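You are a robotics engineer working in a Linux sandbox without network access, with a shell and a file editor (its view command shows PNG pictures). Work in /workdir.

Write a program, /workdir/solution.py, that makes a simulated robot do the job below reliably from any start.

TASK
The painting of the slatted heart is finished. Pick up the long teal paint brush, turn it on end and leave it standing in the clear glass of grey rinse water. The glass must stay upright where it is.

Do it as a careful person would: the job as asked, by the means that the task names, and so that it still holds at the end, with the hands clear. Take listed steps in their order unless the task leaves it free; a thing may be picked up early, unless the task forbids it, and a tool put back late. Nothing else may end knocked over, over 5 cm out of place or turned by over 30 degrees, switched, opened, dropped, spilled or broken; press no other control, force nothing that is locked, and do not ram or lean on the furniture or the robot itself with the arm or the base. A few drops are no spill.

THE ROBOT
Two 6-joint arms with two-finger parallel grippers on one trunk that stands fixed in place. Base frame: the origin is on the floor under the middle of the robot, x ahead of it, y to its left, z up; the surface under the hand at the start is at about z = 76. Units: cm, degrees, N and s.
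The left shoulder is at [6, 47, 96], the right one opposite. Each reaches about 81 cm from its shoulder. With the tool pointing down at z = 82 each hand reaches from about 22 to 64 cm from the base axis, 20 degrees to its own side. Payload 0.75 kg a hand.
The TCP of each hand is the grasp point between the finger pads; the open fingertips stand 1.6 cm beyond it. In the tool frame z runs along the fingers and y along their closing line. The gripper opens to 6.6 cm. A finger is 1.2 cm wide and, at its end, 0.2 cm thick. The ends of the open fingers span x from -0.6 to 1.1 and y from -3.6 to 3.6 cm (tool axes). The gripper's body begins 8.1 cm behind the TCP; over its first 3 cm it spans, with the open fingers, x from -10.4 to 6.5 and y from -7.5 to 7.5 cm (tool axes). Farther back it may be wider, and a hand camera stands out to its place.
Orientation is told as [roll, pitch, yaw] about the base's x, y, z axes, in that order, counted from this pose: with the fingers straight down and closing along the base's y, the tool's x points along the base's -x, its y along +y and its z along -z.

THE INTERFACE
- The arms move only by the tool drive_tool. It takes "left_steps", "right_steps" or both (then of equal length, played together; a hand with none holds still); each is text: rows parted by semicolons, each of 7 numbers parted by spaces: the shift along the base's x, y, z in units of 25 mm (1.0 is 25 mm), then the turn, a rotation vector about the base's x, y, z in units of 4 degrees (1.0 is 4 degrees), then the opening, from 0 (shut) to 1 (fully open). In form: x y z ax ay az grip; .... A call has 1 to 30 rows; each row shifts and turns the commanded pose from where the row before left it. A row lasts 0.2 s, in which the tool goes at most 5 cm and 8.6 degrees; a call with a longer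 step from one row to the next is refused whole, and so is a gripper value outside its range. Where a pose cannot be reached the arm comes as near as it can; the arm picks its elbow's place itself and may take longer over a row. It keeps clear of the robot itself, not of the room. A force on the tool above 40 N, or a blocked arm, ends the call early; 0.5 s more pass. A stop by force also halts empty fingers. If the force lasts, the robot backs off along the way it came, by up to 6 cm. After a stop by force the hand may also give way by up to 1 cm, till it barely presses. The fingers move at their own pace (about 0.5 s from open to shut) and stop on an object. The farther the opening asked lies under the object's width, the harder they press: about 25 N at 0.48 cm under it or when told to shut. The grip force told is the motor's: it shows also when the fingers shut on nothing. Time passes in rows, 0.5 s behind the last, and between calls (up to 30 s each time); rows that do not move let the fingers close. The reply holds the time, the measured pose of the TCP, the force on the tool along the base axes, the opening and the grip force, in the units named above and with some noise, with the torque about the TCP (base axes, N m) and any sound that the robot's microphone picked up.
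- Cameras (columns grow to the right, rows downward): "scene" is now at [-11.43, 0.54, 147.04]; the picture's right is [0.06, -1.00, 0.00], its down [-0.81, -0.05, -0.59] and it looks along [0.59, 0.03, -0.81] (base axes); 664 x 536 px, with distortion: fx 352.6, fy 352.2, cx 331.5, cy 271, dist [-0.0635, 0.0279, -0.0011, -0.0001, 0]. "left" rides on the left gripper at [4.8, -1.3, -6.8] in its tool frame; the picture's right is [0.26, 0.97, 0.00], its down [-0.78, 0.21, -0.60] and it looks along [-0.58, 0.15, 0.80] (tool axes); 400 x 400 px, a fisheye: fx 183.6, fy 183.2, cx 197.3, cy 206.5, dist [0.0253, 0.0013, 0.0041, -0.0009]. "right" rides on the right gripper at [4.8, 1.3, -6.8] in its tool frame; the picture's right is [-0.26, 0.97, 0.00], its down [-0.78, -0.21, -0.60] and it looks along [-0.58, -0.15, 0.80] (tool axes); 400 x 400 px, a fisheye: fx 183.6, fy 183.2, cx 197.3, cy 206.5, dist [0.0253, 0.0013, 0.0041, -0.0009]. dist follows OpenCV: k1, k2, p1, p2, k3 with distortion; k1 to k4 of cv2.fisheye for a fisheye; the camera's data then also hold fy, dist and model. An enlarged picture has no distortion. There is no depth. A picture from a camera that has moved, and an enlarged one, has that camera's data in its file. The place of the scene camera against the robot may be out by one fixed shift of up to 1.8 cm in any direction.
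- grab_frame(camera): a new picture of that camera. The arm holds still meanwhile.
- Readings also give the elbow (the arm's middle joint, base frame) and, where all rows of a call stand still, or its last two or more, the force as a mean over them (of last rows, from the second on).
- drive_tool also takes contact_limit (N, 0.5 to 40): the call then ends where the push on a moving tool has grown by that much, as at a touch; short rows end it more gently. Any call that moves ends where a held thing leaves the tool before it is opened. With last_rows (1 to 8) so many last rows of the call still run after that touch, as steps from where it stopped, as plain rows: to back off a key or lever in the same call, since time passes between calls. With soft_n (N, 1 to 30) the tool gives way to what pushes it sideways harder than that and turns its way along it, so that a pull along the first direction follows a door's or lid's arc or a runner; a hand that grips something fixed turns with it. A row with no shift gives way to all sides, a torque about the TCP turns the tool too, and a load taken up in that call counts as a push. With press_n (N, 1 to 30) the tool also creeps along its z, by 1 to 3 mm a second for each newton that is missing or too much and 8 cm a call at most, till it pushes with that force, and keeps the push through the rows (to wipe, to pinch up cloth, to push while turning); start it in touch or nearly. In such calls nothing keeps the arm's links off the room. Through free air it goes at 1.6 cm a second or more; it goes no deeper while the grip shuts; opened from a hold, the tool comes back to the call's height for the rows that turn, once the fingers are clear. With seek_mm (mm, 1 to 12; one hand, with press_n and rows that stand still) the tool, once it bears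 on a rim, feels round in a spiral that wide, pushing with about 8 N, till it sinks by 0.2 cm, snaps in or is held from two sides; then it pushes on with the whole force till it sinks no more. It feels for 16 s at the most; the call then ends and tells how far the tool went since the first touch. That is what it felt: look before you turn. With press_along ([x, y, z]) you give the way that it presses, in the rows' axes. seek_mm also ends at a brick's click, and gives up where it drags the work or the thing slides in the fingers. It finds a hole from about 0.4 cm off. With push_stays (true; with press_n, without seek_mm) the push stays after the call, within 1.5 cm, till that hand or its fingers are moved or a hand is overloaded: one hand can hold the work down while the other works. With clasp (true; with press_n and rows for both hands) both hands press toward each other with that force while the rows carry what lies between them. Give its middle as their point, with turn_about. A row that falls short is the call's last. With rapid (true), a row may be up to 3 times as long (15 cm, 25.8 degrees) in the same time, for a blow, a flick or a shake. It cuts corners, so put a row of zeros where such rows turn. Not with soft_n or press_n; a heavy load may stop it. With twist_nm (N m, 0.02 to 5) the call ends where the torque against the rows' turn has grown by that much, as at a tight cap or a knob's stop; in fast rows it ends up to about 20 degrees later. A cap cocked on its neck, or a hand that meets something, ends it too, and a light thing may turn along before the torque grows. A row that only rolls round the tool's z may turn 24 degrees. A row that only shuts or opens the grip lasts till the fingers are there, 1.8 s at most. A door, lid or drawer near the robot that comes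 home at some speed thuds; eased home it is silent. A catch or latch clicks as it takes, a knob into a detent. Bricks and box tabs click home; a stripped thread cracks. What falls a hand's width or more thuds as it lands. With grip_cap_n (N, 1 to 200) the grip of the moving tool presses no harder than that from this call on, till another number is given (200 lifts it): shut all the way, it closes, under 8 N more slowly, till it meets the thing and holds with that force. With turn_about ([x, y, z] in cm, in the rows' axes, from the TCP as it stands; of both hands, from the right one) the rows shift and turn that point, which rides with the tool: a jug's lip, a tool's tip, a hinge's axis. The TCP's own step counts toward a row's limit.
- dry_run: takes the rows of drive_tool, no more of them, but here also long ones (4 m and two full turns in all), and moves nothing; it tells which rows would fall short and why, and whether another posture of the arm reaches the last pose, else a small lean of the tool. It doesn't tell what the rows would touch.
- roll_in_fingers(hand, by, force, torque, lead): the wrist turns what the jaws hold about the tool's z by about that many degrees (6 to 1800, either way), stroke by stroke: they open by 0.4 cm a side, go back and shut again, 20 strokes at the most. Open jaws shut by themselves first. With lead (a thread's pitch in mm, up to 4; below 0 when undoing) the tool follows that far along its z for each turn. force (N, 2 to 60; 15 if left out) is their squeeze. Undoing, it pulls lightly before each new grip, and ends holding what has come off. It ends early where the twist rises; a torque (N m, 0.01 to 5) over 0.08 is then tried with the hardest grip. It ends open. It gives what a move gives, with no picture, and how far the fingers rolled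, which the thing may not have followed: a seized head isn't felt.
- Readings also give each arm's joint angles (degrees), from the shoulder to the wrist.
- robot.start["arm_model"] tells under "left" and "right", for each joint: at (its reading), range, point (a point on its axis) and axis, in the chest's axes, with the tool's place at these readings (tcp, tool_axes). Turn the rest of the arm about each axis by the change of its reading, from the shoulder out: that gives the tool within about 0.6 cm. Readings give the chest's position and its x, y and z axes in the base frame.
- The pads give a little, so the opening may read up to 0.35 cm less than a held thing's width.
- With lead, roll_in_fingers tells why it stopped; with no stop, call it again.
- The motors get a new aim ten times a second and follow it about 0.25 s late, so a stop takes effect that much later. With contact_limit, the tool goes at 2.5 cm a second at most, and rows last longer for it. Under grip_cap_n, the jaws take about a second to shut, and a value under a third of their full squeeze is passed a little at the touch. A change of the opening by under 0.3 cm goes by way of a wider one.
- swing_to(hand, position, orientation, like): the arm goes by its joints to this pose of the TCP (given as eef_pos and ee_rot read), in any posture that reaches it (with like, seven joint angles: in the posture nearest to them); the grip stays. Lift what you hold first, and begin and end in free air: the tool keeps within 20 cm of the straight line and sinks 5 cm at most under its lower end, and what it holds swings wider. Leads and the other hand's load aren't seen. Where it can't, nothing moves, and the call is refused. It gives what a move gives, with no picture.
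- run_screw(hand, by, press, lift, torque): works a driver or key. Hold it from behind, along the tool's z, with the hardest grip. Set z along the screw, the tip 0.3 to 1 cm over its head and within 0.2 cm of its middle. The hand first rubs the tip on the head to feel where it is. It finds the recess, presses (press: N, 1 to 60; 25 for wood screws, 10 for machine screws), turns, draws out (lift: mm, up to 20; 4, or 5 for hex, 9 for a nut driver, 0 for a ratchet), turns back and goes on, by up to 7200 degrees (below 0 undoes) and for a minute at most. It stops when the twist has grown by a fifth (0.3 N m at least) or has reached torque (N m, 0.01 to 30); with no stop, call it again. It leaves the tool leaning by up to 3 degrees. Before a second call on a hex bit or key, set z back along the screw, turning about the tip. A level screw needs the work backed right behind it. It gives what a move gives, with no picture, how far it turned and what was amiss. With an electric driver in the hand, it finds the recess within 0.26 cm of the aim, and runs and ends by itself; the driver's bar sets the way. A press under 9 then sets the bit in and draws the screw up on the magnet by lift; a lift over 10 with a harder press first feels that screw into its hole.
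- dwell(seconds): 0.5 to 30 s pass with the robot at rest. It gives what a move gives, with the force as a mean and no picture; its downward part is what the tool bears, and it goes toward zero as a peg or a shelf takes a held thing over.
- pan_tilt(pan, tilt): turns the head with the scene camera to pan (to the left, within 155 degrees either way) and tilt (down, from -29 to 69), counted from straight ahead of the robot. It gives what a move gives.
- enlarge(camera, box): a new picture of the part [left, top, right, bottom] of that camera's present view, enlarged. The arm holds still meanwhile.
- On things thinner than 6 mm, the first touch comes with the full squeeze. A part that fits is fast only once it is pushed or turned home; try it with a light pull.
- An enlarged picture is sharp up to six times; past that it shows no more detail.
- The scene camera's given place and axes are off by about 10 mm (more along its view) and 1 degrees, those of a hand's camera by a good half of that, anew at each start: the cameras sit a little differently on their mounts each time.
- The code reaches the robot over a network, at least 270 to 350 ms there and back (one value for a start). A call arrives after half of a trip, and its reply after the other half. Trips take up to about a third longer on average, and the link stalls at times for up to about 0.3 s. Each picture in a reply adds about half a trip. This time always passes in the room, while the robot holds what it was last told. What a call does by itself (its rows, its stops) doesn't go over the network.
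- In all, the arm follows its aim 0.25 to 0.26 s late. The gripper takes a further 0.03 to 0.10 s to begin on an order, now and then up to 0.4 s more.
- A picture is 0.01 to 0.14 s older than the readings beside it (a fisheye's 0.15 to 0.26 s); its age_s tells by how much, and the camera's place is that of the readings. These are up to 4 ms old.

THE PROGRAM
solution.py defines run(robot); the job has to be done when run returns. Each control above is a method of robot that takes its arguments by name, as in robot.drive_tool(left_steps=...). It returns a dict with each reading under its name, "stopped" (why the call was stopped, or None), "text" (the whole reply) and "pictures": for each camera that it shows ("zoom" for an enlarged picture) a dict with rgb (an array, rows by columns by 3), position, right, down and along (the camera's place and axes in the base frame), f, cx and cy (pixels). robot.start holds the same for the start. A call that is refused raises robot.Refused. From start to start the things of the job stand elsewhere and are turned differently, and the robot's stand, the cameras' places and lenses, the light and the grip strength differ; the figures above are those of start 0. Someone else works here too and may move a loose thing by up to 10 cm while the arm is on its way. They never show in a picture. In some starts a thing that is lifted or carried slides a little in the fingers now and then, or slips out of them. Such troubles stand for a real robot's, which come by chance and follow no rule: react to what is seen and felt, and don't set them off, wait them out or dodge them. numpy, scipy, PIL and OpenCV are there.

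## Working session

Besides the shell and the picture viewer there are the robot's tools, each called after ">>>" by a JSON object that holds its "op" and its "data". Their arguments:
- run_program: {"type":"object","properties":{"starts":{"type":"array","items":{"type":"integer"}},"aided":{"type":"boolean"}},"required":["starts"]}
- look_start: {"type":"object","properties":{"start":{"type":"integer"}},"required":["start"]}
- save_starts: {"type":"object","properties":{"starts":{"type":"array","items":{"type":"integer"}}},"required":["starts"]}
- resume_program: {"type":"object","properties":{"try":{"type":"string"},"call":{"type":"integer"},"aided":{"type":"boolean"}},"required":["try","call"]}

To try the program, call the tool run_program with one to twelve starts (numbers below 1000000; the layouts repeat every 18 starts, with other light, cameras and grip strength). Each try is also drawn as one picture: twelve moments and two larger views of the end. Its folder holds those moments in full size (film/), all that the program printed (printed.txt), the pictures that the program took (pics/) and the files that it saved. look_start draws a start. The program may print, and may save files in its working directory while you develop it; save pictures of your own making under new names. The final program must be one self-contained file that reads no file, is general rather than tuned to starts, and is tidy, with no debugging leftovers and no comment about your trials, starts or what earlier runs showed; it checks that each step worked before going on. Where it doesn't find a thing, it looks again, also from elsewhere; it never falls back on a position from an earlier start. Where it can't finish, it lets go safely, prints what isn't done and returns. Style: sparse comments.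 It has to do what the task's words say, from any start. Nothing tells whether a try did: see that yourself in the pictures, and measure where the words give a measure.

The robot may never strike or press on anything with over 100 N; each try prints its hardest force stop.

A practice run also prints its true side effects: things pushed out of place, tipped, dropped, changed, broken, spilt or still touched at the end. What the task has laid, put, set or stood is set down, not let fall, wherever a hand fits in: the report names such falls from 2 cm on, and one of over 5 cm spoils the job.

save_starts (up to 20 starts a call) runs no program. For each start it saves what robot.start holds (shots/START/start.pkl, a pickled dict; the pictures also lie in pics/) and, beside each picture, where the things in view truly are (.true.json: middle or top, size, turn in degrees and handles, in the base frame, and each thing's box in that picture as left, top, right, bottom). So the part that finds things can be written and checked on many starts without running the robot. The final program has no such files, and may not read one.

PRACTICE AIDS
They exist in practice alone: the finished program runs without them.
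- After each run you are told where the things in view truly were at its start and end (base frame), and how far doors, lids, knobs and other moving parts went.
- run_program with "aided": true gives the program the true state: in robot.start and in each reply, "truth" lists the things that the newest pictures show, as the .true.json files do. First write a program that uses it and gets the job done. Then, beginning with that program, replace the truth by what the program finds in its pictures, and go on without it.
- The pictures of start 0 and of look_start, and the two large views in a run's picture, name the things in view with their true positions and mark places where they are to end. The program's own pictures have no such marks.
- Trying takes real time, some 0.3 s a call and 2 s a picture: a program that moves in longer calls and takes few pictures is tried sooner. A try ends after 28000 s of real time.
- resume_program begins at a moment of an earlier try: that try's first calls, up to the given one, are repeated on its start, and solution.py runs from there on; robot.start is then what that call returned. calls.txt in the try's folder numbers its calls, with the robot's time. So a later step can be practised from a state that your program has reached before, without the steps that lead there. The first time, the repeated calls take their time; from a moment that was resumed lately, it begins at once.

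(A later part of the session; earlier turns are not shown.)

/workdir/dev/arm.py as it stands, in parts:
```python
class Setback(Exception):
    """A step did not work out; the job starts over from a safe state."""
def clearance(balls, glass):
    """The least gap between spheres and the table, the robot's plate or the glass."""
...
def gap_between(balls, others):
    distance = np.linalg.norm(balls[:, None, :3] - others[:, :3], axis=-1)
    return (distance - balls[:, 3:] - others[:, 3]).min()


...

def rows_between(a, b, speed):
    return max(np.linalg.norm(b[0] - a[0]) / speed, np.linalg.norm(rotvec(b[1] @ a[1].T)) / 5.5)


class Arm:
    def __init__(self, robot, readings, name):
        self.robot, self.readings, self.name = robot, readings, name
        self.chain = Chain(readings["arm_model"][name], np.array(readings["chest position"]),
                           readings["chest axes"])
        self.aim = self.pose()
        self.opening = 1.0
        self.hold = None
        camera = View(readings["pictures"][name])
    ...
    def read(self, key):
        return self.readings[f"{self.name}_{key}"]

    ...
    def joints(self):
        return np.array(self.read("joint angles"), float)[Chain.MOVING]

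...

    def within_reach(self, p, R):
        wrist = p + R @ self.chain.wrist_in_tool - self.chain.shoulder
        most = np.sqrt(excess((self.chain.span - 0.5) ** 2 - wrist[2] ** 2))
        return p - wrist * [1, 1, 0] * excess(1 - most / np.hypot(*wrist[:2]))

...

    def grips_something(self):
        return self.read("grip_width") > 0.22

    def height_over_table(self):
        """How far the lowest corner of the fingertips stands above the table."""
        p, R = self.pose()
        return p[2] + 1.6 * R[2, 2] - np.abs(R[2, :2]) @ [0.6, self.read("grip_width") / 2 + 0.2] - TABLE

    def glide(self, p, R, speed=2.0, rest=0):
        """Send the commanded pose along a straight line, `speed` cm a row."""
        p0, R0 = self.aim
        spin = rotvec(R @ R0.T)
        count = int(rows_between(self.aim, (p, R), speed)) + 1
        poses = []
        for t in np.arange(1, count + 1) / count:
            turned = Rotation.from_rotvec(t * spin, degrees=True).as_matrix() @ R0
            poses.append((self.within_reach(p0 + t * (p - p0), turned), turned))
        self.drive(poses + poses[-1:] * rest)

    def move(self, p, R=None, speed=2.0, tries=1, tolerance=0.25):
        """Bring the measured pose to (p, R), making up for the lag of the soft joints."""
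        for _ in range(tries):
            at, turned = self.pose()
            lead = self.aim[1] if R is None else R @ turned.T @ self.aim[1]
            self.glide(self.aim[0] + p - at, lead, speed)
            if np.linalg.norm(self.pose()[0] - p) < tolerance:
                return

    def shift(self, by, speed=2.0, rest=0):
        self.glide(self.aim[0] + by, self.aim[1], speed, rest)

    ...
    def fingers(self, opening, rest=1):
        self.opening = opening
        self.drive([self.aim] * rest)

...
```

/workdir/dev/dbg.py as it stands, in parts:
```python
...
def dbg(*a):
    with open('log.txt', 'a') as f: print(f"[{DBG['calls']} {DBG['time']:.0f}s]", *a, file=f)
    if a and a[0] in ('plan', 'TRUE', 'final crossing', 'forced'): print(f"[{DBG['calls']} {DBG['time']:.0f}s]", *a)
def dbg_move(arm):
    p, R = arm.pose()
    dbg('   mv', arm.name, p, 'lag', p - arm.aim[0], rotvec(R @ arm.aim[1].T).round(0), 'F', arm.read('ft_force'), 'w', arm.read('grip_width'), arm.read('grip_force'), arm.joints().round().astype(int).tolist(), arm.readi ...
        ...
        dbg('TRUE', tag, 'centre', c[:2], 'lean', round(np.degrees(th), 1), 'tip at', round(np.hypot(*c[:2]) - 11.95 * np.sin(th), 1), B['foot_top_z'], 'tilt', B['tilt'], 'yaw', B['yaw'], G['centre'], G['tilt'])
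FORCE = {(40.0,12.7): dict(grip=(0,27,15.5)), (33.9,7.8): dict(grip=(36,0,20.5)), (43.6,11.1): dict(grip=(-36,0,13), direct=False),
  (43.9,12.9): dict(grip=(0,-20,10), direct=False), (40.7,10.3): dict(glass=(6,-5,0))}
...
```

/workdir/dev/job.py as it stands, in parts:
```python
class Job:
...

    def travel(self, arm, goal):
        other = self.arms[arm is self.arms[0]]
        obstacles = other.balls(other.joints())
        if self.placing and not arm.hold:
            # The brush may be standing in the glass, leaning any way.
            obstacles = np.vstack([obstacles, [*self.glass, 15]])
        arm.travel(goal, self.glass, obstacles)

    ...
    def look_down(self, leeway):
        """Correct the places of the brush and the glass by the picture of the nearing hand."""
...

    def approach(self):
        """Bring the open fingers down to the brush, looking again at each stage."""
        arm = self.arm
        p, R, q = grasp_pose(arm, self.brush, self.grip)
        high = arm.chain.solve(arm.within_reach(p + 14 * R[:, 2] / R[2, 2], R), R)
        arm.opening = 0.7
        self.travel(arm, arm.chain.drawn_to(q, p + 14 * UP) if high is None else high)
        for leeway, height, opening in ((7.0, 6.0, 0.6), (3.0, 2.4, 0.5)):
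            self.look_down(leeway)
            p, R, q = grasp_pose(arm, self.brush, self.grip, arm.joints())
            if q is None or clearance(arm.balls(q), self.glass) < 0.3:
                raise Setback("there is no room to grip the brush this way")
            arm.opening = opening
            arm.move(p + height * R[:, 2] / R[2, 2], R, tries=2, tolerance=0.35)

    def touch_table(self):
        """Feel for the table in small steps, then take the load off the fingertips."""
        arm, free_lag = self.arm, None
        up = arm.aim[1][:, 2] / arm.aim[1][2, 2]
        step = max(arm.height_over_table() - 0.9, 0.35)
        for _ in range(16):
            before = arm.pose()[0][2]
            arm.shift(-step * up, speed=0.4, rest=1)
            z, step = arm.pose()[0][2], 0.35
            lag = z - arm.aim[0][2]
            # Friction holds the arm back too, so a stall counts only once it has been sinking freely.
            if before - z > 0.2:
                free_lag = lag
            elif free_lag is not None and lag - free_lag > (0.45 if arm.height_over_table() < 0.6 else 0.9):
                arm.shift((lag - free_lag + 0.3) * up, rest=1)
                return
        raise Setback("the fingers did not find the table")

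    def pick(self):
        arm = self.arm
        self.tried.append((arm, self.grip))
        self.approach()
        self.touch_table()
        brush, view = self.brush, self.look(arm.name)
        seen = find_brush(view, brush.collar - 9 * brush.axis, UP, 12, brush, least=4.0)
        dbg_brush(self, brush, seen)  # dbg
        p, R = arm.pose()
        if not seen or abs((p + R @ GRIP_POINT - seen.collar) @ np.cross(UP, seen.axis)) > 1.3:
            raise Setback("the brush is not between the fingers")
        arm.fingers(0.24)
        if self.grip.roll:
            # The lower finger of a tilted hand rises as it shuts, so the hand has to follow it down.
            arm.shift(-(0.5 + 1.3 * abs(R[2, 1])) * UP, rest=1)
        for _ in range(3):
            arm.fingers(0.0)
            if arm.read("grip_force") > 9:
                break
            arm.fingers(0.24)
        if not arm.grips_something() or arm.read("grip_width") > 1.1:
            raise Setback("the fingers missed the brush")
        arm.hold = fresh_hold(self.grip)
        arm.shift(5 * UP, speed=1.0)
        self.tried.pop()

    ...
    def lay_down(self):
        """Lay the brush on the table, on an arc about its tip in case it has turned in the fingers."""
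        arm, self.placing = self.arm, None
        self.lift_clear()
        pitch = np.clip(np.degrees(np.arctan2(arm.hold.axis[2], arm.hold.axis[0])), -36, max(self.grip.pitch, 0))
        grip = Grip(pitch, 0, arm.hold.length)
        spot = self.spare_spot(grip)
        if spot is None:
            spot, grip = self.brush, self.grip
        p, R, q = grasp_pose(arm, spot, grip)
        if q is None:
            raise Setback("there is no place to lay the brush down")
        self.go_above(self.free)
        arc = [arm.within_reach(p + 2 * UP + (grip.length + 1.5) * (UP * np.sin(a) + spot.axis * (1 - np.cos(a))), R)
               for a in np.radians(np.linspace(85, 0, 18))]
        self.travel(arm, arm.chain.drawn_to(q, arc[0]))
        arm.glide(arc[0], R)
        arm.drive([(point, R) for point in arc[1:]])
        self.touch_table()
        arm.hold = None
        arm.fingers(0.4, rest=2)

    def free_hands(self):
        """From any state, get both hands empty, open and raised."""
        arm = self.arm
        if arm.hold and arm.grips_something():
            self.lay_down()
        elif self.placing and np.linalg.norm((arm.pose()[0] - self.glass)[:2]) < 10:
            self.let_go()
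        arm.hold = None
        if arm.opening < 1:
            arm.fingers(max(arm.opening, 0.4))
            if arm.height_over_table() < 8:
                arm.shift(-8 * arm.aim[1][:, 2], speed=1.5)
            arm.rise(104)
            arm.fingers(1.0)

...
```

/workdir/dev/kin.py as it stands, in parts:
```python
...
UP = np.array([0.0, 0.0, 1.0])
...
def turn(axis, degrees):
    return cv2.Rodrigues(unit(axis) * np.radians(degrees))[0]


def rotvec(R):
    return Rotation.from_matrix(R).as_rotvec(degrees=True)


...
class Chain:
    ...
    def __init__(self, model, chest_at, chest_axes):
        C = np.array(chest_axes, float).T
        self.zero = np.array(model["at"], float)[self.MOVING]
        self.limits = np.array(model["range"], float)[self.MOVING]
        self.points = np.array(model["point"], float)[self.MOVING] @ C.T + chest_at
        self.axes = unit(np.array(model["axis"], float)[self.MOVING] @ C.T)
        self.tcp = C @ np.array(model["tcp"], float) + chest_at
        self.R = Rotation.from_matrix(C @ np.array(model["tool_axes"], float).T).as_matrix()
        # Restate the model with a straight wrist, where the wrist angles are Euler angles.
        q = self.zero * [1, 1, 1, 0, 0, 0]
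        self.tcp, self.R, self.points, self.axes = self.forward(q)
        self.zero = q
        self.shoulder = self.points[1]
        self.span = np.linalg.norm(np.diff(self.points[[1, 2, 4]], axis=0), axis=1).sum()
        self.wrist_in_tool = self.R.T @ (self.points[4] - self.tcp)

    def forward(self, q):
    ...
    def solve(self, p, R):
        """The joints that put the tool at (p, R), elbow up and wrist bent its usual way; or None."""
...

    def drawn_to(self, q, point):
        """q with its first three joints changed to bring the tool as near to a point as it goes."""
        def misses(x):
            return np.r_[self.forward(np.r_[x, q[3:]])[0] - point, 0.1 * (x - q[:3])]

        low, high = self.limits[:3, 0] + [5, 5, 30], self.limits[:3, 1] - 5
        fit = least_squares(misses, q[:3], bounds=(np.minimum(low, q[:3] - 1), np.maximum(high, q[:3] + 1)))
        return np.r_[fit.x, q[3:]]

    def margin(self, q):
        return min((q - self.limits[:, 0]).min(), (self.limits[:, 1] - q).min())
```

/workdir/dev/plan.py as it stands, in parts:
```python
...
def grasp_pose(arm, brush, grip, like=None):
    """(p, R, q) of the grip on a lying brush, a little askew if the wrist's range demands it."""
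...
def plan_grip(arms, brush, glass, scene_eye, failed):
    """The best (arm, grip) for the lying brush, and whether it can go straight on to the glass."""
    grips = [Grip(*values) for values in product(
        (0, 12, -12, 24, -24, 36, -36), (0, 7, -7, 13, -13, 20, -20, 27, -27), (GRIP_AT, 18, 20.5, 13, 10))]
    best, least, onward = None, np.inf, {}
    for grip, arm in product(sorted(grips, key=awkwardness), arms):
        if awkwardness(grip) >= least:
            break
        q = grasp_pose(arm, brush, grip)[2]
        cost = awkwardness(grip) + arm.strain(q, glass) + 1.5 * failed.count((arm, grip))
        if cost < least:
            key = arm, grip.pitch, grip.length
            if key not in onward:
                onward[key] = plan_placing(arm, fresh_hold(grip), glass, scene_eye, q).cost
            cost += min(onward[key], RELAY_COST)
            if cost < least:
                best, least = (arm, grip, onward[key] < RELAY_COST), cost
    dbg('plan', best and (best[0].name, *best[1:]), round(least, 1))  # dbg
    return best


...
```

```bash
cd /workdir && python3 - <<'E'
def sub(f,old,new):
    s=open(f).read(); assert s.count(old)==1,(f,old,s.count(old))
    open(f,'w').write(s.replace(old,new))
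def between(f,a,b,new):
    s=open(f).read(); i=s.index(a); j=s.index(b,i) if b else len(s)
    open(f,'w').write(s[:i]+new+s[j:])
between('dev/kin.py','    def drawn_to(','    def margin(','''    def nearest(self, p, R, like):
        """(p, R, q) as near to the pose as the joints allow; with no R, the wrist keeps its angles."""
        q = None if R is None else self.solve(p, R)
        if q is not None and np.abs(q - like).max() < 45 and all((self.low < q) & (q < self.high)):
            return p, R, q

        def misses(q):
            at, turned = self.forward(q)[:2]
            if R is None:
                return np.r_[at - p, (q - like) * [0.1, 0.1, 0.1, 1, 1, 1]]
            return np.r_[at - p, 0.35 * rotvec(turned @ R.T), 0.02 * (q - like)]

        start = np.clip(like, self.low + 0.1, self.high - 0.1)
        q = least_squares(misses, start, bounds=(self.low, self.high), ftol=1e-4).x
        return *self.forward(q)[:2], q

''')
sub('dev/kin.py','''        self.span = np.linalg.norm(np.diff(self.points[[1, 2, 4]], axis=0), axis=1).sum()
''','')
sub('dev/kin.py','''        self.points = np.array(model["point"]''','''        self.low, self.high = (self.limits + [5, -5]).T
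        self.low[[2, 4]] = 14, 8
        self.points = np.array(model["point"]''')
between('dev/arm.py','def rows_between(','class Arm','''def in_steps(start, poses, speed):
    """Poses along straight lines through `poses`, about `speed` cm apart."""
    steps = []
    for (p0, R0), (p, R) in zip([start] + poses, poses):
        spin = rotvec(R @ R0.T)
        angle = np.linalg.norm(spin)
        count = max(1, round(max(np.linalg.norm(p - p0) / speed, angle / 5.5)))
        steps += [(p0 + t * (p - p0), turn(spin, t * angle) @ R0) for t in np.arange(1, count + 1) / count]
    return steps


''')
between('dev/arm.py','    def within_reach(','    def grips_something','''    def send(self, steps):
        for first in range(0, len(steps), 30):
            poses = [self.aim] + steps[first:first + 30]
            rows = [[*(p - p0) / 2.5, *rotvec(R @ R0.T) / 4, self.opening]
                    for (p0, R0), (p, R) in zip(poses, poses[1:])]
            text = "; ".join(" ".join(f"{value:.4f}" for value in row) for row in rows)
            reply = self.robot.drive_tool(**{f"{self.name}_steps": text})
            self.readings.update(reply)
            self.aim = poses[-1]
            dbg_move(self)  # dbg
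            p, R = self.pose()
            astray = np.linalg.norm(p - self.aim[0]) > 6 or np.linalg.norm(rotvec(R @ self.aim[1].T)) > 10
            if reply["stopped"] or astray or "out of reach" in reply["text"]:
                self.aim = p, R
                raise Setback(f"{self.name} arm: {reply['stopped'] or 'it fell short'}")
            if self.hold and not self.grips_something():
                raise Setback("the brush slipped out of the fingers")

    def drive(self, poses, speed=2.0):
        """Lead the commanded pose through `poses`, giving way where a joint would reach its end."""
        q, steps = self.joints(), []
        for pose in in_steps(self.aim, poses, speed):
            p, R, q = self.chain.nearest(*pose, q)
            steps.append((p, R))
        self.send(in_steps(self.aim, steps, 3.0))

''')
between('dev/arm.py','    def glide(','    def move(','')
sub('dev/arm.py','self.glide(self.aim[0] + p - at, lead, speed)','self.drive([(self.aim[0] + p - at, lead)], speed)')
sub('dev/arm.py','self.glide(self.aim[0] + by, self.aim[1], speed, rest)','self.drive([(self.aim[0] + by, self.aim[1])] * (1 + rest), speed)')
sub('dev/arm.py','self.drive([self.aim] * rest)','self.send([self.aim] * rest)')
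between('dev/arm.py','    def travel(',None,'''    def travel(self, goal, glass, obstacles):
        """Go to a posture: the wrist by its joints, the tool on a line that bows up if it needs room."""
        first, _, start = self.chain.nearest(*self.aim, self.joints())
        last = self.chain.forward(goal)[0]
        # A load is carried over the table, well in from its edge.
        inward = np.clip(MID_TABLE - (first[0] + last[0]) / 2, 0, 8) if self.hold else 0

        def room(p, q):
            balls = self.balls(q)
            if self.hold:
                # A brush that turns in the fingers may point any way.
                balls = np.vstack([balls, [*p, self.hold.length - 1]])
            return min(clearance(balls, glass), gap_between(balls, obstacles) + 2, 5.0)

        best, most = None, -np.inf
        for rise in (0, 5, 10, 16, 24):
            if most < 5 - 0.02 * rise:
                bow = rise * UP + inward * AHEAD
                route = [self.chain.nearest(first + t * (last - first) + np.sin(np.pi * t) * bow,
                                            None, start + t * (goal - start))
                         for t in np.linspace(0.1, 1, 10)]
                merit = np.mean([room(p, q) for p, _, q in route]) - 0.02 * rise
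                if merit > most:
                    best, most = route, merit
                    chosen = rise  # dbg
        dbg('travel', self.name, 'rise', chosen, 'room', [round(float(room(p, q)), 1) for p, _, q in best[1::2]], [p.round().astype(int).tolist() for p, _, q in best[1::2]], goal)  # dbg
        self.drive([pose[:2] for pose in best], speed=2.5)
''')
between('dev/job.py','    def approach(','    def pick(','''    def approach(self):
        """Bring the open fingers down to the brush, looking again at each stage."""
        arm = self.arm
        p, R, q = grasp_pose(arm, self.brush, self.grip)
        arm.opening = 0.7
        self.travel(arm, arm.chain.nearest(p + 14 * UP, R, q)[2])
        for leeway, height, opening in ((7.0, 6.0, 0.6), (3.0, 2.4, 0.5)):
            self.look_down(leeway)
            p, R, q = grasp_pose(arm, self.brush, self.grip, arm.joints())
            if q is None or clearance(arm.balls(q), self.glass) < 0.3:
                raise Setback("there is no room to grip the brush this way")
            arm.opening = opening
            arm.move(p + (height + 1.5 * np.hypot(*R[2, :2])) * UP, R, tries=2, tolerance=0.35)

    def touch_table(self):
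        """Feel for the table in small steps and leave the fingertips resting lightly on it."""
        arm, friction = self.arm, 6.0
        step = max(arm.height_over_table() - 1.1, 0.35)
        for _ in range(20):
            before = arm.pose()[0][2]
            arm.shift(-step * UP, speed=0.4, rest=1)
            push, step = arm.read("ft_force")[2], 0.35
            # The joints' friction reads as a push too, also while the hand sinks freely.
            if before - arm.pose()[0][2] > 0.25:
                friction = np.clip(push, 6, 12)
            elif push > (friction + 5 if arm.height_over_table() < 1.3 else 22):
                arm.shift(0.25 * UP, rest=1)
                return
        raise Setback("the fingers did not find the table")

''')
sub('dev/job.py','arm.shift(-(0.5 + 1.3 * abs(R[2, 1])) * UP, rest=1)','arm.shift(-1.3 * abs(R[2, 1]) * UP, rest=1)')
between('dev/job.py','        arc = [arm.within_reach','        self.touch_table()','''        arc = [p + 3.5 * UP + grip.length * (UP * np.sin(a) + spot.axis * (1 - np.cos(a)))
               for a in np.radians(np.linspace(85, 0, 12))]
        self.travel(arm, arm.chain.nearest(arc[0], R, q)[2])
        arm.drive([(point, R) for point in arc], speed=1.5)
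''')
sub('dev/job.py','''            if arm.height_over_table() < 8:
                arm.shift(-8 * arm.aim[1][:, 2], speed=1.5)
''','')
sub('dev/plan.py','(GRIP_AT, 18, 20.5, 13, 10)','(GRIP_AT, 18, 20, 13, 10.5)')
sub('dev/dbg.py','(36,0,20.5)','(36,0,20)')
E
python3 dev/build.py; grep -n "within_reach\|glide\|drawn_to\|rows_between" solution.py
```

```text
1162 lines
```

>>> {"op": "run_program", "data": {"starts": [2,10,15,7], "aided": true}}

```text
start 2: the program ran to its end; ended at 96 s after 59 calls; force stops 0; side effects: none; picture: runs/024_start2/film.png
truly, at the start (base frame, cm): teal flat brush middle [42.7, -15.9, 76.4], turned 4.0 degrees; rinse glass middle [40.0, 12.7, 80.6], turned 31.0 degrees
truly, at the end (base frame, cm): teal flat brush middle [44.2, 12.8, 86.7], turned 180.0 degrees; rinse glass middle [40.0, 12.7, 80.6], turned 31.0 degrees; small wooden heart middle [62.9, 46.0, 76.3], turned -80.0 degrees; wide brush middle [71.0, 14.6, 76.5], turned 2.0 degrees; fine brush middle [69.9, 19.0, 76.4], turned -2.0 degrees
[4 7s] plan ('right', Grip(pitch=0, roll=0, length=15.5), np.True_) 0.7
[4 7s] forced (Grip(pitch=0, roll=27, length=15.5), True)
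[53 87s] TRUE open centre [4.2 0.1] lean 35.9 tip at -2.8 [76.9, 96.5] tilt 127 yaw 180.0 [40.0, 12.7, 80.6] 0
[57 94s] TRUE back centre [4.2 0.1] lean 35.9 tip at -2.8 [76.9, 96.5] tilt 127 yaw 180.0 [40.0, 12.7, 80.6] 0
[59 94s] final crossing [3.01 0.1 ] lean 38.0
The brush stands in the glass.

start 10: the program ran to its end; ended at 88 s after 55 calls; force stops 0; side effects: none; picture: runs/024_start10/film.png
truly, at the start (base frame, cm): teal flat brush middle [46.2, -10.1, 76.4], turned 101.0 degrees; rinse glass middle [33.9, 7.8, 80.6], turned 82.0 degrees; pine plaque middle [63.0, 27.0, 76.6], turned -90.0 degrees
truly, at the end (base frame, cm): teal flat brush middle [38.2, 6.1, 87.3], turned 158.0 degrees; rinse glass middle [33.9, 7.8, 80.6], turned 82.0 degrees; small wooden heart middle [57.9, 41.0, 76.3], turned -80.0 degrees; pine plaque middle [63.0, 27.0, 76.6], turned -90.0 degrees; wide brush middle [66.0, 9.6, 76.5], turned 2.0 degrees; fine brush middle [64.9, 14.1, 76.4], turned -2.0 degrees
[4 7s] plan ('right', Grip(pitch=0, roll=0, length=15.5), np.True_) 1.2
[4 7s] forced (Grip(pitch=36, roll=0, length=20), True)
[49 80s] TRUE open centre [ 4.3 -1.7] lean 31.6 tip at -1.6 [77.2, 97.8] tilt 88 yaw 159.0 [33.9, 7.8, 80.6] 0
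[53 86s] TRUE back centre [ 4.3 -1.7] lean 33.0 tip at -1.9 [77.1, 97.4] tilt 86 yaw 158.0 [33.9, 7.8, 80.6] 0
[55 86s] final crossing [ 2.76 -1.01] lean 36.6
The brush stands in the glass.

start 15: the program ran to its end; ended at 155 s after 85 calls; force stops 0; side effects: none; picture: runs/024_start15/film.png
truly, at the start (base frame, cm): teal flat brush middle [37.0, -10.8, 76.4], turned 99.0 degrees; rinse glass middle [43.6, 11.1, 80.6], turned -21.0 degrees
truly, at the end (base frame, cm): teal flat brush middle [48.1, 10.1, 87.4], turned 170.0 degrees; rinse glass middle [43.6, 11.1, 80.6], turned -21.0 degrees; small wooden heart middle [57.9, 41.0, 76.3], turned -80.0 degrees; wide brush middle [66.0, 9.6, 76.5], turned 2.0 degrees; pine plaque middle [63.0, 27.0, 76.6], turned -90.0 degrees; fine brush middle [64.9, 14.1, 76.4], turned -2.0 degrees; wooden star middle [64.3, 47.6, 76.3], turned -70.0 degrees; white paint lid middle [78.4, -5.3, 76.6], turned -90.0 degrees; slatted wooden heart middle [72.9, -21.8, 76.4], turned 154.0 degrees; wooden tag middle [71.0, 42.0, 76.3], turned -102.0 degrees
[4 8s] plan ('right', Grip(pitch=0, roll=0, length=15.5), np.True_) 1.3
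[4 8s] forced (Grip(pitch=-36, roll=0, length=13), False)
Setback: the brush has to be laid down and gripped anew
[37 78s] plan ('right', Grip(pitch=0, roll=0, length=15.5), np.True_) 0.7
[79 146s] TRUE open centre [ 4.5 -1. ] lean 33.0 tip at -1.9 [77.2, 97.5] tilt 90 yaw 170.0 [43.6, 11.1, 80.6] 0
[83 153s] TRUE back centre [ 4.5 -1. ] lean 33.0 tip at -1.9 [77.2, 97.5] tilt 90 yaw 170.0 [43.6, 11.1, 80.6] 0
[85 153s] final crossing [ 2.73 -0.64] lean 35.0
The brush stands in the glass.

start 7: the program ran to its end; ended at 256 s after 142 calls; force stops 6, the hardest at 40 N; side effects: none; picture: runs/024_start7/film.png
truly, at the start (base frame, cm): teal flat brush middle [32.0, -14.9, 76.4], turned -106.0 degrees; rinse glass middle [43.9, 12.9, 80.6], turned -98.0 degrees; pine plaque middle [63.0, 17.0, 76.6], turned -90.0 degrees; small wooden heart middle [57.9, 31.0, 76.3], turned -80.0 degrees; fine brush middle [64.9, 4.1, 76.4], turned -2.0 degrees
truly, at the end (base frame, cm): teal flat brush middle [48.2, 11.2, 87.3], turned 157.0 degrees; rinse glass middle [43.9, 12.9, 80.6], turned -98.0 degrees; small wooden heart middle [57.9, 31.0, 76.3], turned -80.0 degrees; wooden star middle [64.3, 37.6, 76.3], turned -70.0 degrees; fine brush middle [64.9, 4.1, 76.4], turned -2.0 degrees; pine plaque middle [63.0, 17.0, 76.6], turned -90.0 degrees; wide brush middle [66.0, -0.4, 76.5], turned 2.0 degrees; wooden tag middle [71.0, 32.0, 76.3], turned -102.0 degrees
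[4 8s] plan ('right', Grip(pitch=0, roll=0, length=15.5), np.True_) 0.8
[4 8s] forced (Grip(pitch=0, roll=-20, length=10), False)
Setback: the brush has to be laid down and gripped anew
Setback: right arm: it fell short
[45 83s] plan ('right', Grip(pitch=0, roll=0, length=15.5), np.True_) 0.6
Setback: right arm: stopped in row 7 (right hand): the force on the tool passed its limit at 40 N (the readings are from after the stop); the commanded pose is now the measured one
Setback: left arm: stopped in row 11 (right hand): the force on the tool passed its limit at 40 N (the readings are from after the stop); the commanded pose is now the measured one
Setback: left arm: stopped in row 2 (right hand): the force on the tool passed its limit at 40 N (the readings are from after the stop); the commanded pose is now the measured one
Setback: right arm: stopped in row 3 (right hand): the force on the tool passed its limit at 40 N (the readings are from after the stop); the commanded pose is now the measured one
Setback: right arm: stopped in row 5 (right hand): the force on the tool passed its limit at 40 N (the readings are from after the stop); the commanded pose is now the measured one
Setback: right arm: stopped in row 2 (right hand): the force on the tool passed its limit at 40 N (the readings are from after the stop); the commanded pose is now the measured one
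[90 178s] plan ('right', Grip(pitch=0, roll=0, length=15.5), np.True_) 1.1
[136 246s] TRUE open centre [ 4.3 -1.7] lean 33.4 tip at -2.0 [77.2, 97.4] tilt 90 yaw 157.0 [43.9, 12.9, 80.6] 0
[140 254s] TRUE back centre [ 4.3 -1.7] lean 33.4 tip at -2.0 [77.2, 97.4] tilt 90 yaw 157.0 [43.9, 12.9, 80.6] 0
[142 254s] final crossing [ 2.61 -1.04] lean 35.4
The brush stands in the glass.
```

```bash
cd /workdir && cut -c1-240 runs/024_start7/log.txt | sed -n 22,125p
```

```text
[18 28s]    mv right [ 31.76 -18.59  77.93] lag [-0.11 -0.18  0.62] [ 1.  1. -1.] F [-1.0, -1.5, 4.0] w 1.56 0.0 [39, 32, 103, 19, 58, -48] 
[19 30s]    mv right [ 31.74 -18.63  77.65] lag [-0.13 -0.22  0.78] [ 1.  1. -1.] F [-3.0, -3.4, 11.0] w 1.52 0.0 [39, 33, 103, 19, 58, -48] 
[20 31s]    mv right [ 31.76 -18.63  77.61] lag [-0.11 -0.22  0.74] [ 1.  1. -0.] F [-3.9, -5.5, 9.4] w 0.91 33.1 [40, 33, 103, 19, 58, -48] 
[21 33s]    mv right [ 31.14 -19.08  80.85] lag [-0.73 -0.67 -1.02] [-1.  3. -0.] F [-1.5, 0.4, -9.0] w 0.91 32.9 [40, 29, 103, 18, 64, -46] 
[22 36s]    mv right [ 31.75 -18.52  99.03] lag [-0.12 -0.11 -1.07] [-1.  3. -0.] F [0.5, 1.0, -8.2] w 0.91 33.0 [40, 15, 87, 16, 93, -37] 
[22 36s] travel right rise 0 room [5.0, 5.0, 5.0, 5.0, 5.0] [[36, -16, 98], [40, -14, 96], [45, -12, 94], [49, -10, 92], [53, -8, 91]] [  40.06   63.72   14.     -0.04   95.11 -139.98]
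[23 41s]    mv right [51.26 -8.65 91.11] lag [-1.68 -1.07  0.6 ] [-2.  5. -7.] F [-7.6, -6.9, 2.3] w 0.91 32.7 [40, 62, 15, 1, 101, -132] 
[24 43s]    mv right [50.42 -9.31 97.13] lag [ 0.22  0.23 -2.39] [-1.  1.  0.] F [7.4, 4.2, -3.5] w 0.91 33.1 [40, 57, 13, 1, 105, -133] 
[24 43s] travel right rise 0 room [5.0, 5.0, 5.0, 5.0, 5.0] [[51, -9, 98], [51, -9, 96], [52, -8, 94], [52, -8, 92], [53, -8, 91]] [  40.06   63.72   14.     -0.04   95.11 -139.98]
[25 47s]    mv right [52.87 -7.46 89.4 ] lag [-0.1   0.1  -1.12] [-0.  1.  0.] F [6.7, 6.8, 0.3] w 0.91 33.4 [40, 63, 17, 0, 93, -140] 
[26 50s]    mv right [45.49 -6.29 79.8 ] lag [-0.21 -0.29 -1.35] [-1.  1.  0.] F [16.4, 15.5, -2.4] w 0.91 32.4 [46, 56, 50, 0, 76, -135] 
[27 52s]    mv right [45.61 -6.11 79.53] lag [-0.09 -0.11 -0.54] [-0.  0.  1.] F [8.4, 7.5, 1.5] w 0.91 33.3 [46, 56, 50, 0, 74, -135] 
[28 53s]    mv right [45.65 -6.06 79.38] lag [-0.05 -0.06 -0.34] [-0.  0.  0.] F [8.0, 7.3, 1.4] w 0.91 33.1 [46, 56, 50, 0, 74, -135] 
[29 55s]    mv right [45.69 -5.99 79.32] lag [-0.01  0.01 -0.05] [ 0. -0.  1.] F [5.6, 4.1, 3.8] w 0.91 32.9 [46, 56, 50, 0, 73, -135] 
[30 56s]    mv right [45.72 -5.96 79.24] lag [0.02 0.04 0.22] [ 0. -0.  1.] F [5.3, 5.1, 3.7] w 0.91 33.0 [46, 56, 51, 0, 73, -135] 
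[31 57s]    mv right [45.68 -5.95 78.98] lag [-0.02  0.05  0.31] [ 0. -0.  1.] F [-4.2, -5.4, 4.5] w 0.91 33.1 [46, 56, 51, 0, 73, -135] 
[32 59s]    mv right [45.72 -5.89 78.76] lag [0.02 0.11 0.44] [ 1. -0.  1.] F [2.8, 3.0, 5.5] w 0.91 32.6 [46, 56, 51, 0, 72, -135] 
[33 60s]    mv right [45.71 -5.93 78.28] lag [0.01 0.07 0.31] [ 0. -0.  1.] F [1.5, 0.6, 4.5] w 0.91 33.2 [46, 57, 51, 0, 72, -135] 
[34 61s]    mv right [45.74 -5.89 78.02] lag [0.04 0.11 0.4 ] [ 1. -0.  1.] F [1.1, 0.5, 5.2] w 0.91 33.1 [46, 57, 51, 0, 71, -135] 
[35 62s]    mv right [45.72 -5.87 77.78] lag [0.02 0.13 0.51] [ 1. -0.  1.] F [-0.1, -0.6, 6.9] w 0.91 33.0 [46, 57, 51, 0, 71, -135] 
[36 64s]    mv right [45.74 -5.84 77.75] lag [0.04 0.16 0.83] [ 1. -0.  1.] F [4.5, 3.6, 9.3] w 0.91 32.9 [46, 57, 51, 0, 71, -135] 
[37 65s]    mv right [45.79 -5.8  77.7 ] lag [0.09 0.2  1.13] [ 1. -1.  1.] F [-0.1, -0.3, 11.8] w 0.91 32.8 [46, 57, 51, 0, 70, -135] 
[38 66s]    mv right [45.81 -5.78 77.71] lag [0.11 0.22 0.89] [ 1. -1.  1.] F [-7.5, -8.3, 9.6] w 0.91 32.7 [46, 57, 51, 0, 70, -135] 
[39 68s]    mv right [45.79 -5.79 77.49] lag [0.09 0.21 0.67] [ 1. -1.  1.] F [2.6, 2.8, 8.8] w 2.62 0.4 [46, 58, 51, 0, 70, -135] 
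[40 69s]    mv right [45.79 -5.79 77.49] lag [0.09 0.21 0.67] [ 1. -1.  0.] F [2.0, 3.1, 8.7] w 2.62 0.6 [46, 58, 51, 0, 70, -135] 
[41 73s]    mv right [ 44.68  -6.83 102.76] lag [ 0.28  0.52 -2.22] [-1.  1.  1.] F [0.7, 2.4, -6.1] w 2.57 0.0 [46, 52, 12, 0, 112, -135] 
[42 74s]    mv right [ 44.65  -6.88 103.02] lag [ 0.25  0.47 -1.96] [-1.  1.  1.] F [3.7, 4.5, -5.4] w 6.61 0.1 [46, 52, 12, 0, 112, -135] 
[42 74s] travel right rise 0 room [5.0, 5.0, 5.0, 5.0, 5.0] [[42, -14, 105], [40, -20, 105], [38, -27, 106], [35, -33, 106], [33, -40, 106]] [ 14.57 -15.12 106.16   0.01  89.01  14.53]
[43 81s]    mv right [ 34.04 -37.88 105.96] lag [0.42 0.49 0.  ] [-2.  3.  1.] F [12.3, 6.0, 5.6] w 6.61 0.2 [19, -9, 101, -1, 93, 8] 
[44 83s]    mv right [ 33.38 -39.52 106.04] lag [0.38 0.48 0.04] [-2.  3.  1.] F [11.9, 4.3, 5.8] w 6.61 0.0 [16, -12, 103, -1, 92, 15] 
[45 83s] survey brush [42.85 -6.92 76.4 ] -1 20.9 glass [43.87 11.56 85.1 ] ([42.3, -5.6, 76.4], -1.0) [43.9, 12.9, 80.6]
[45 83s] plan ('right', Grip(pitch=0, roll=0, length=15.5), np.True_) 0.6
[45 83s] travel right rise 0 room [5.0, 5.0, 5.0, 5.0, 5.0] [[34, -33, 103], [36, -27, 100], [37, -20, 97], [38, -13, 95], [39, -7, 92]] [  50.36   36.42   63.15   -0.04   80.4  -128.28]
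[46 91s]    mv right [38.94 -9.22 92.79] lag [ 0.01 -0.19  0.19] [-0. -0.  0.] F [-11.8, -13.3, -0.3] w 4.58 0.0 [49, 32, 68, 0, 81, -119] 
[47 92s]    mv right [39.46 -6.9  91.72] lag [ 0.15 -0.06  0.07] [ 0. -0. -0.] F [-12.7, -15.0, -2.7] w 4.58 0.1 [50, 36, 63, 0, 80, -128] 
[48 92s] hand look [44.4  -6.16 76.4 ] 0.3 score 20.9 True lateral -0.71 ([42.3, -5.6, 76.4], -1.0)
[48 92s]   rim from hand [1.11 0.44 0.41] [1.14 1.08 0.  ] brush shift [1.55 0.68 0.  ]
[49 96s]    mv right [40.7  -5.87 83.97] lag [-0.    0.25  0.39] [ 1. -1.  0.] F [-0.5, 0.3, 4.4] w 3.99 0.0 [50, 44, 64, 0, 71, -131] 
[50 97s]    mv right [40.89 -6.17 83.62] lag [0.04 0.25 0.36] [ 1. -1.  0.] F [1.6, 2.2, 6.2] w 3.99 0.2 [49, 44, 65, 0, 71, -131] 
[51 97s] hand look [44.3 -5.8 76.4] 0.7 score 18.3 True lateral -0.32 ([42.3, -5.6, 76.4], -1.0)
[52 99s]    mv right [40.89 -6.03 80.21] lag [0.18 0.07 0.52] [ 1. -1.  0.] F [2.7, 2.5, 5.0] w 3.28 0.1 [50, 48, 65, 0, 67, -131] 
[53 100s]    mv right [40.83 -6.01 78.61] lag [0.12 0.09 0.43] [ 1. -1.  0.] F [2.3, 2.3, 6.2] w 3.28 0.1 [50, 49, 66, 0, 65, -131] 
[54 102s]    mv right [40.79 -6.01 78.23] lag [0.08 0.09 0.4 ] [ 1. -1.  0.] F [1.5, 0.7, 5.0] w 3.28 0.2 [50, 49, 66, 0, 65, -131] 
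[55 103s]    mv right [40.81 -6.   77.89] lag [0.1  0.1  0.41] [ 1. -1.  0.] F [2.7, 2.5, 5.9] w 3.28 0.0 [50, 50, 66, 0, 64, -131] 
[56 104s]    mv right [40.81 -5.99 77.54] lag [0.1  0.11 0.41] [ 1. -1.  0.] F [1.2, 1.4, 5.2] w 3.28 0.0 [50, 50, 66, 0, 64, -131] 
[57 106s]    mv right [40.81 -5.98 77.5 ] lag [0.1  0.12 0.72] [ 1. -1.  0.] F [0.6, 0.0, 11.0] w 3.33 1.3 [50, 50, 66, 0, 64, -131] 
[58 107s]    mv right [40.82 -5.96 77.49] lag [0.11 0.14 1.06] [ 1. -1.  0.] F [-1.9, -4.1, 14.2] w 3.34 1.5 [50, 50, 66, 0, 64, -130] 
[59 108s]    mv right [40.82 -5.95 77.49] lag [0.11 0.15 0.81] [ 1. -1. -0.] F [-4.8, -6.7, 10.9] w 3.36 2.0 [50, 50, 66, 0, 64, -130] 
[60 108s] hand look [43.3  -5.52 76.4 ] 1.0 score 16.8 False lateral -0.39 ([42.3, -5.6, 76.4], -1.0)
[61 110s]    mv right [40.87 -6.23 77.46] lag [ 0.16 -0.13  0.78] [ 0. -1. -0.] F [-7.7, -9.9, 12.9] w 1.67 4.1 [50, 50, 66, 0, 64, -130] 
[62 112s]    mv right [40.94 -6.23 77.45] lag [ 0.23 -0.13  0.77] [ 0. -1. -0.] F [-6.0, -8.4, 10.8] w 0.7 33.1 [50, 50, 66, 0, 64, -131] 
[63 113s]    mv right [40.33 -6.63 79.37] lag [-0.38 -0.53 -2.31] [-2.  1.  0.] F [-0.5, 0.3, -7.9] w 0.7 33.2 [50, 49, 65, 0, 69, -131] 
[64 117s]    mv right [ 40.59  -6.1  104.78] lag [ 0.2   0.38 -0.54] [ 0. -0.  0.] F [-0.4, 0.2, -0.5] w 0.7 33.1 [50, 48, 16, 0, 115, -131] 
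[64 117s] travel left rise 0 room [5.0, 5.0, 5.0, 5.0, 5.0] [[34, 38, 105], [36, 36, 104], [37, 35, 103], [39, 33, 103], [40, 31, 102]] [   0.96   -2.23  115.11   53.5    70.66 -103.17]
[65 122s]    mv left [ 39.77  31.27 102.42] lag [-0.13  0.02  0.75] [-0.  1. -1.] F [2.6, 0.2, 6.1] w 6.59 0.1 [1, -2, 114, 53, 73, -102] 
[66 122s] travel right rise 0 room [5.0, 5.0, 5.0, 5.0, 5.0] [[42, -3, 105], [44, 0, 105], [46, 4, 105], [48, 7, 105], [49, 10, 105]] [  45.53   41.18   66.84  122.04   31.46 -103.33]
[67 125s]    mv right [ 42.62  -2.45 103.53] lag [ -6.58 -12.05  -1.84] [-50. -77.  78.] F [15.3, 12.8, 7.1] w 0.7 32.9 [42, 57, 5, 29, 109, -118] stopped in row 7 (right hand): the force on the tool passed its limit at 40 N (the readings a
[67 125s] travel left rise 0 room [5.0, 5.0, 5.0, 5.0, 5.0] [[39, 33, 103], [37, 35, 103], [36, 36, 104], [34, 38, 105], [33, 40, 106]] [ 14.49 -15.16 106.2    0.01  89.01  14.45]
[68 129s]    mv left [ 36.7   35.1  103.91] lag [ 3.7  -4.9  -2.09] [-29. -12. -48.] F [1.3, -1.1, 8.0] w 6.59 0.0 [3, -8, 109, 31, 80, -52] stopped in row 11 (right hand): the force on the tool passed its limit at 40 N (the readings are fr
[68 129s] travel left rise 0 room [5.0, 5.0, 5.0, 5.0, 5.0] [[36, 36, 104], [35, 37, 105], [34, 38, 105], [34, 39, 106], [33, 40, 106]] [ 14.49 -15.16 106.2    0.01  89.01  14.45]
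[69 130s]    mv left [ 36.58  35.11 103.81] lag [ 3.58 -4.89 -2.19] [-29. -12. -48.] F [2.2, -0.4, 1.7] w 6.59 0.2 [4, -8, 109, 30, 80, -51] stopped in row 2 (right hand): the force on the tool passed its limit at 40 N (the readings are fro
[69 130s] travel left rise 0 room [5.0, 5.0, 5.0, 5.0, 5.0] [[36, 36, 104], [35, 37, 105], [34, 38, 105], [34, 39, 106], [33, 40, 106]] [ 14.49 -15.16 106.2    0.01  89.01  14.45]
[70 134s]    mv left [ 33.3   39.9  105.61] lag [ 0.3  -0.1  -0.39] [ 1.  0. -1.] F [3.8, -0.1, -5.5] w 6.59 0.0 [15, -14, 106, 0, 89, 14] 
[70 134s] travel right rise 0 room [5.0, 5.0, 5.0, 5.0, 3.8] [[42, -5, 102], [40, -8, 101], [38, -11, 99], [35, -14, 98], [32, -16, 97]] [ 49.72  10.4   94.81  -0.03  74.83 -40.31]
[71 136s]    mv right [ 42.16  -3.42 102.84] lag [10.16 12.93  6.25] [27. -1. 74.] F [6.4, 5.6, 5.9] w 0.7 32.3 [42, 57, 6, 28, 112, -112] stopped in row 3 (right hand): the force on the tool passed its limit at 40 N (the readings are from 
[71 136s] travel right rise 5 room [5.0, 5.0, 5.0, 5.0, 3.0] [[41, -3, 104], [40, -2, 105], [38, -1, 104], [34, 0, 101], [31, 1, 97]] [ 62.94  41.53  44.56   0.04  93.9  107.9 ]
[72 139s]    mv right [ 41.85  -3.34 102.52] lag [ 6.52 -3.48  0.9 ] [ 25. -30. 140.] F [13.4, 13.2, 10.0] w 0.7 33.2 [42, 57, 6, 26, 113, -97] stopped in row 5 (right hand): the force on the tool passed its limit at 40 N (the readings are 
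[72 139s] travel right rise 5 room [5.0, 5.0, 5.0, 5.0, 3.0] [[41, -2, 104], [40, -2, 105], [38, -1, 104], [35, 0, 101], [31, 1, 97]] [ 62.94  41.53  44.56   0.04  93.9  107.9 ]
[73 141s]    mv right [ 41.78  -3.34 102.14] lag [ 6.71 -3.57  0.89] [ 25. -29. 145.] F [-5.5, -5.1, -5.3] w 0.7 33.6 [42, 57, 7, 26, 112, -95] stopped in row 2 (right hand): the force on the tool passed its limit at 40 N (the readings are 
[73 141s] travel right rise 5 room [5.0, 5.0, 5.0, 5.0, 3.0] [[41, -2, 104], [40, -2, 105], [38, -1, 104], [35, 0, 101], [31, 1, 97]] [ 62.94  41.53  44.56   0.04  93.9  107.9 ]
[74 149s]    mv right [34.65  0.14 99.88] lag [ 0.13 -0.26 -0.73] [-4.  2.  4.] F [-3.8, -5.6, -7.6] w 0.7 32.9 [57, 48, 27, 5, 105, 64] 
[75 151s]    mv right [30.65  0.92 95.8 ] lag [-0.04 -0.41 -0.79] [-4.  3.  4.] F [14.4, 27.1, 5.5] w 0.7 33.3 [62, 46, 38, 1, 101, 104] 
[76 154s]    mv right [40.38 -8.98 82.51] lag [-0.31 -0.29  1.36] [-2.  2.  3.] F [1.5, 2.6, 4.7] w 0.7 32.9 [48, 42, 71, 0, 70, 89] 
[77 157s]    mv right [40.37 -9.11 78.76] lag [-0.32 -0.42  1.39] [-2.  2.  3.] F [1.0, 2.1, 5.2] w 0.7 33.2 [48, 45, 73, 0, 64, 89] 
[78 158s]    mv right [40.36 -9.13 78.4 ] lag [-0.33 -0.44  1.38] [-2.  2.  3.] F [1.6, 2.9, 5.5] w 0.7 33.1 [48, 46, 73, 0, 64, 89] 
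[79 160s]    mv right [40.38 -9.16 77.97] lag [-0.31 -0.47  1.3 ] [-2.  2.  3.] F [1.3, 2.8, 5.3] w 0.7 32.7 [48, 46, 73, 0, 63, 89] 
[80 161s]    mv right [40.42 -9.15 77.73] lag [-0.27 -0.46  1.41] [-2.  2.  3.] F [0.8, 1.6, 5.1] w 0.7 33.5 [48, 46, 73, 0, 63, 89] 
[81 162s]    mv right [40.41 -9.17 77.47] lag [-0.28 -0.48  1.5 ] [-2.  2.  3.] F [-0.7, -0.2, 8.2] w 0.73 33.3 [48, 47, 73, 0, 63, 89] 
[82 163s]    mv right [40.45 -9.13 77.47] lag [-0.24 -0.44  1.85] [-2.  2.  3.] F [-2.8, -0.6, 12.0] w 0.73 32.7 [48, 47, 73, 0, 62, 89] 
[83 165s]    mv right [40.51 -9.07 77.47] lag [-0.18 -0.38  2.2 ] [-1.  1.  3.] F [-6.9, -7.9, 14.8] w 0.73 33.0 [48, 47, 73, 0, 62, 89] 
[84 166s]    mv right [40.53 -9.05 77.46] lag [-0.16 -0.36  1.94] [-1.  1.  3.] F [-4.6, -4.3, 12.4] w 0.73 32.8 [48, 47, 73, 0, 62, 89] 
[85 168s]    mv right [40.39 -9.21 77.47] lag [-0.3  -0.52  1.95] [-2.  2.  3.] F [-7.2, -6.0, 17.4] w 2.42 0.1 [48, 47, 73, 0, 63, 89] 
[86 169s]    mv right [40.38 -9.22 77.47] lag [-0.31 -0.53  1.95] [-2.  2.  3.] F [-6.6, -6.3, 16.4] w 2.43 0.0 [48, 47, 73, 0, 63, 89] 
[87 173s]    mv right [ 40.39  -9.04 107.04] lag [-0.3  -0.35  1.04] [-1.  2.  4.] F [-7.4, -7.0, -3.2] w 2.61 0.1 [48, 46, 15, 0, 121, 89] 
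[88 174s]    mv right [ 40.29  -9.14 107.22] lag [-0.4  -0.45  1.22] [-2.  2.  4.] F [0.9, 0.6, 2.7] w 6.59 0.0 [48, 47, 13, 0, 122, 89] 
[88 174s] travel right rise 0 room [5.0, 5.0, 5.0, 5.0, 5.0] [[39, -15, 106], [38, -21, 106], [36, -27, 106], [35, -34, 106], [33, -40, 106]] [ 14.57 -15.12 106.16   0.01  89.01  14.53]
[89 178s]    mv right [ 33.04 -40.14 106.93] lag [ 0.04 -0.14  0.93] [-2.  2.  4.] F [10.7, 3.6, 6.6] w 6.59 0.1 [15, -14, 103, -2, 93, 12] 
[90 178s] survey brush [40.31 -8.92 76.4 ] 135 19.9 glass [44.88 12.34 85.1 ] ([38.9, -8.2, 76.4], 135.0) [43.9, 12.9, 80.6]
[90 178s] plan ('right', Grip(pitch=0, roll=0, length=15.5), np.True_) 1.1
[90 178s] travel right rise 0 room [5.0, 5.0, 5.0, 5.0, 5.0] [[35, -34, 103], [37, -29, 100], [39, -23, 97], [41, -17, 95], [43, -11, 92]] [44.01 34.16 67.1   0.04 78.74 89.27]
[91 182s]    mv right [ 42.47 -12.33  92.65] lag [-0.34 -0.89  1.  ] [-2.  2.  4.] F [-12.6, -11.9, -1.5] w 4.59 0.1 [44, 34, 65, 0, 84, 85] 
[92 182s] hand look [38.29 -7.78 76.4 ] 136.3 score 19.6 True lateral 0.47 ([38.9, -8.2, 76.4], 135.0)
[93 185s]    mv right [41.14 -9.89 84.05] lag [-0.06 -0.54  1.4 ] [-2.  2.  3.] F [1.8, 1.9, 6.4] w 4.0 0.1 [47, 38, 75, 0, 66, 90] 
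[94 186s]    mv right [ 40.76 -10.23  83.43] lag [-0.16 -0.54  1.18] [-2.  1.  3.] F [1.8, 2.2, 4.2] w 4.0 0.2 [47, 38, 76, 0, 65, 91] 
[95 186s] hand look [37.95 -7.33 76.4 ] 136.7 score 17.1 True lateral 0.18 ([38.9, -8.2, 76.4], 135.0)
[96 188s]    mv right [40.59 -9.81 80.22] lag [-0.1  -0.59  1.35] [-2.  2.  3.] F [1.3, 0.3, 4.3] w 3.3 0.1 [47, 42, 77, 0, 62, 90] 
[97 190s]    mv right [40.58 -9.76 78.65] lag [-0.11 -0.54  1.3 ] [-2.  2.  3.] F [1.0, 1.0, 5.2] w 3.3 0.0 [47, 43, 77, 0, 60, 90] 
[98 191s]    mv right [40.58 -9.78 78.34] lag [-0.11 -0.56  1.34] [-2.  2.  3.] F [1.9, 2.5, 5.1] w 3.3 0.2 [47, 44, 77, 0, 59, 90] 
[99 192s]    mv right [40.58 -9.74 77.98] lag [-0.11 -0.52  1.33] [-2.  2.  3.] F [1.0, 1.5, 6.0] w 3.3 0.0 [47, 44, 77, 0, 59, 90] 
[100 194s]    mv right [40.6  -9.75 77.6 ] lag [-0.09 -0.53  1.3 ] [-2.  2.  3.] F [1.6, 1.8, 5.8] w 3.3 0.1 [47, 44, 77, 0, 58, 90] 
[101 195s]    mv right [40.59 -9.74 77.46] lag [-0.1  -0.52  1.51] [-2.  2.  3.] F [0.6, 1.4, 10.1] w 3.3 0.0 [47, 44, 77, 0, 58, 90] 
[102 196s]    mv right [40.62 -9.72 77.46] lag [-0.07 -0.5   1.86] [-2.  2.  3.] F [2.8, 1.0, 14.5] w 3.39 2.5 [47, 44, 77, 0, 58, 90] 
[103 197s]    mv right [40.61 -9.72 77.45] lag [-0.08 -0.5   1.6 ] [-2.  2.  3.] F [0.5, 0.3, 11.1] w 3.38 2.5 [47, 44, 77, 0, 58, 90] 
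[104 197s] hand look [38.81 -8.16 76.4 ] 136.9 score 16.3 False lateral -0.1 ([38.9, -8.2, 76.4], 135.0)
```

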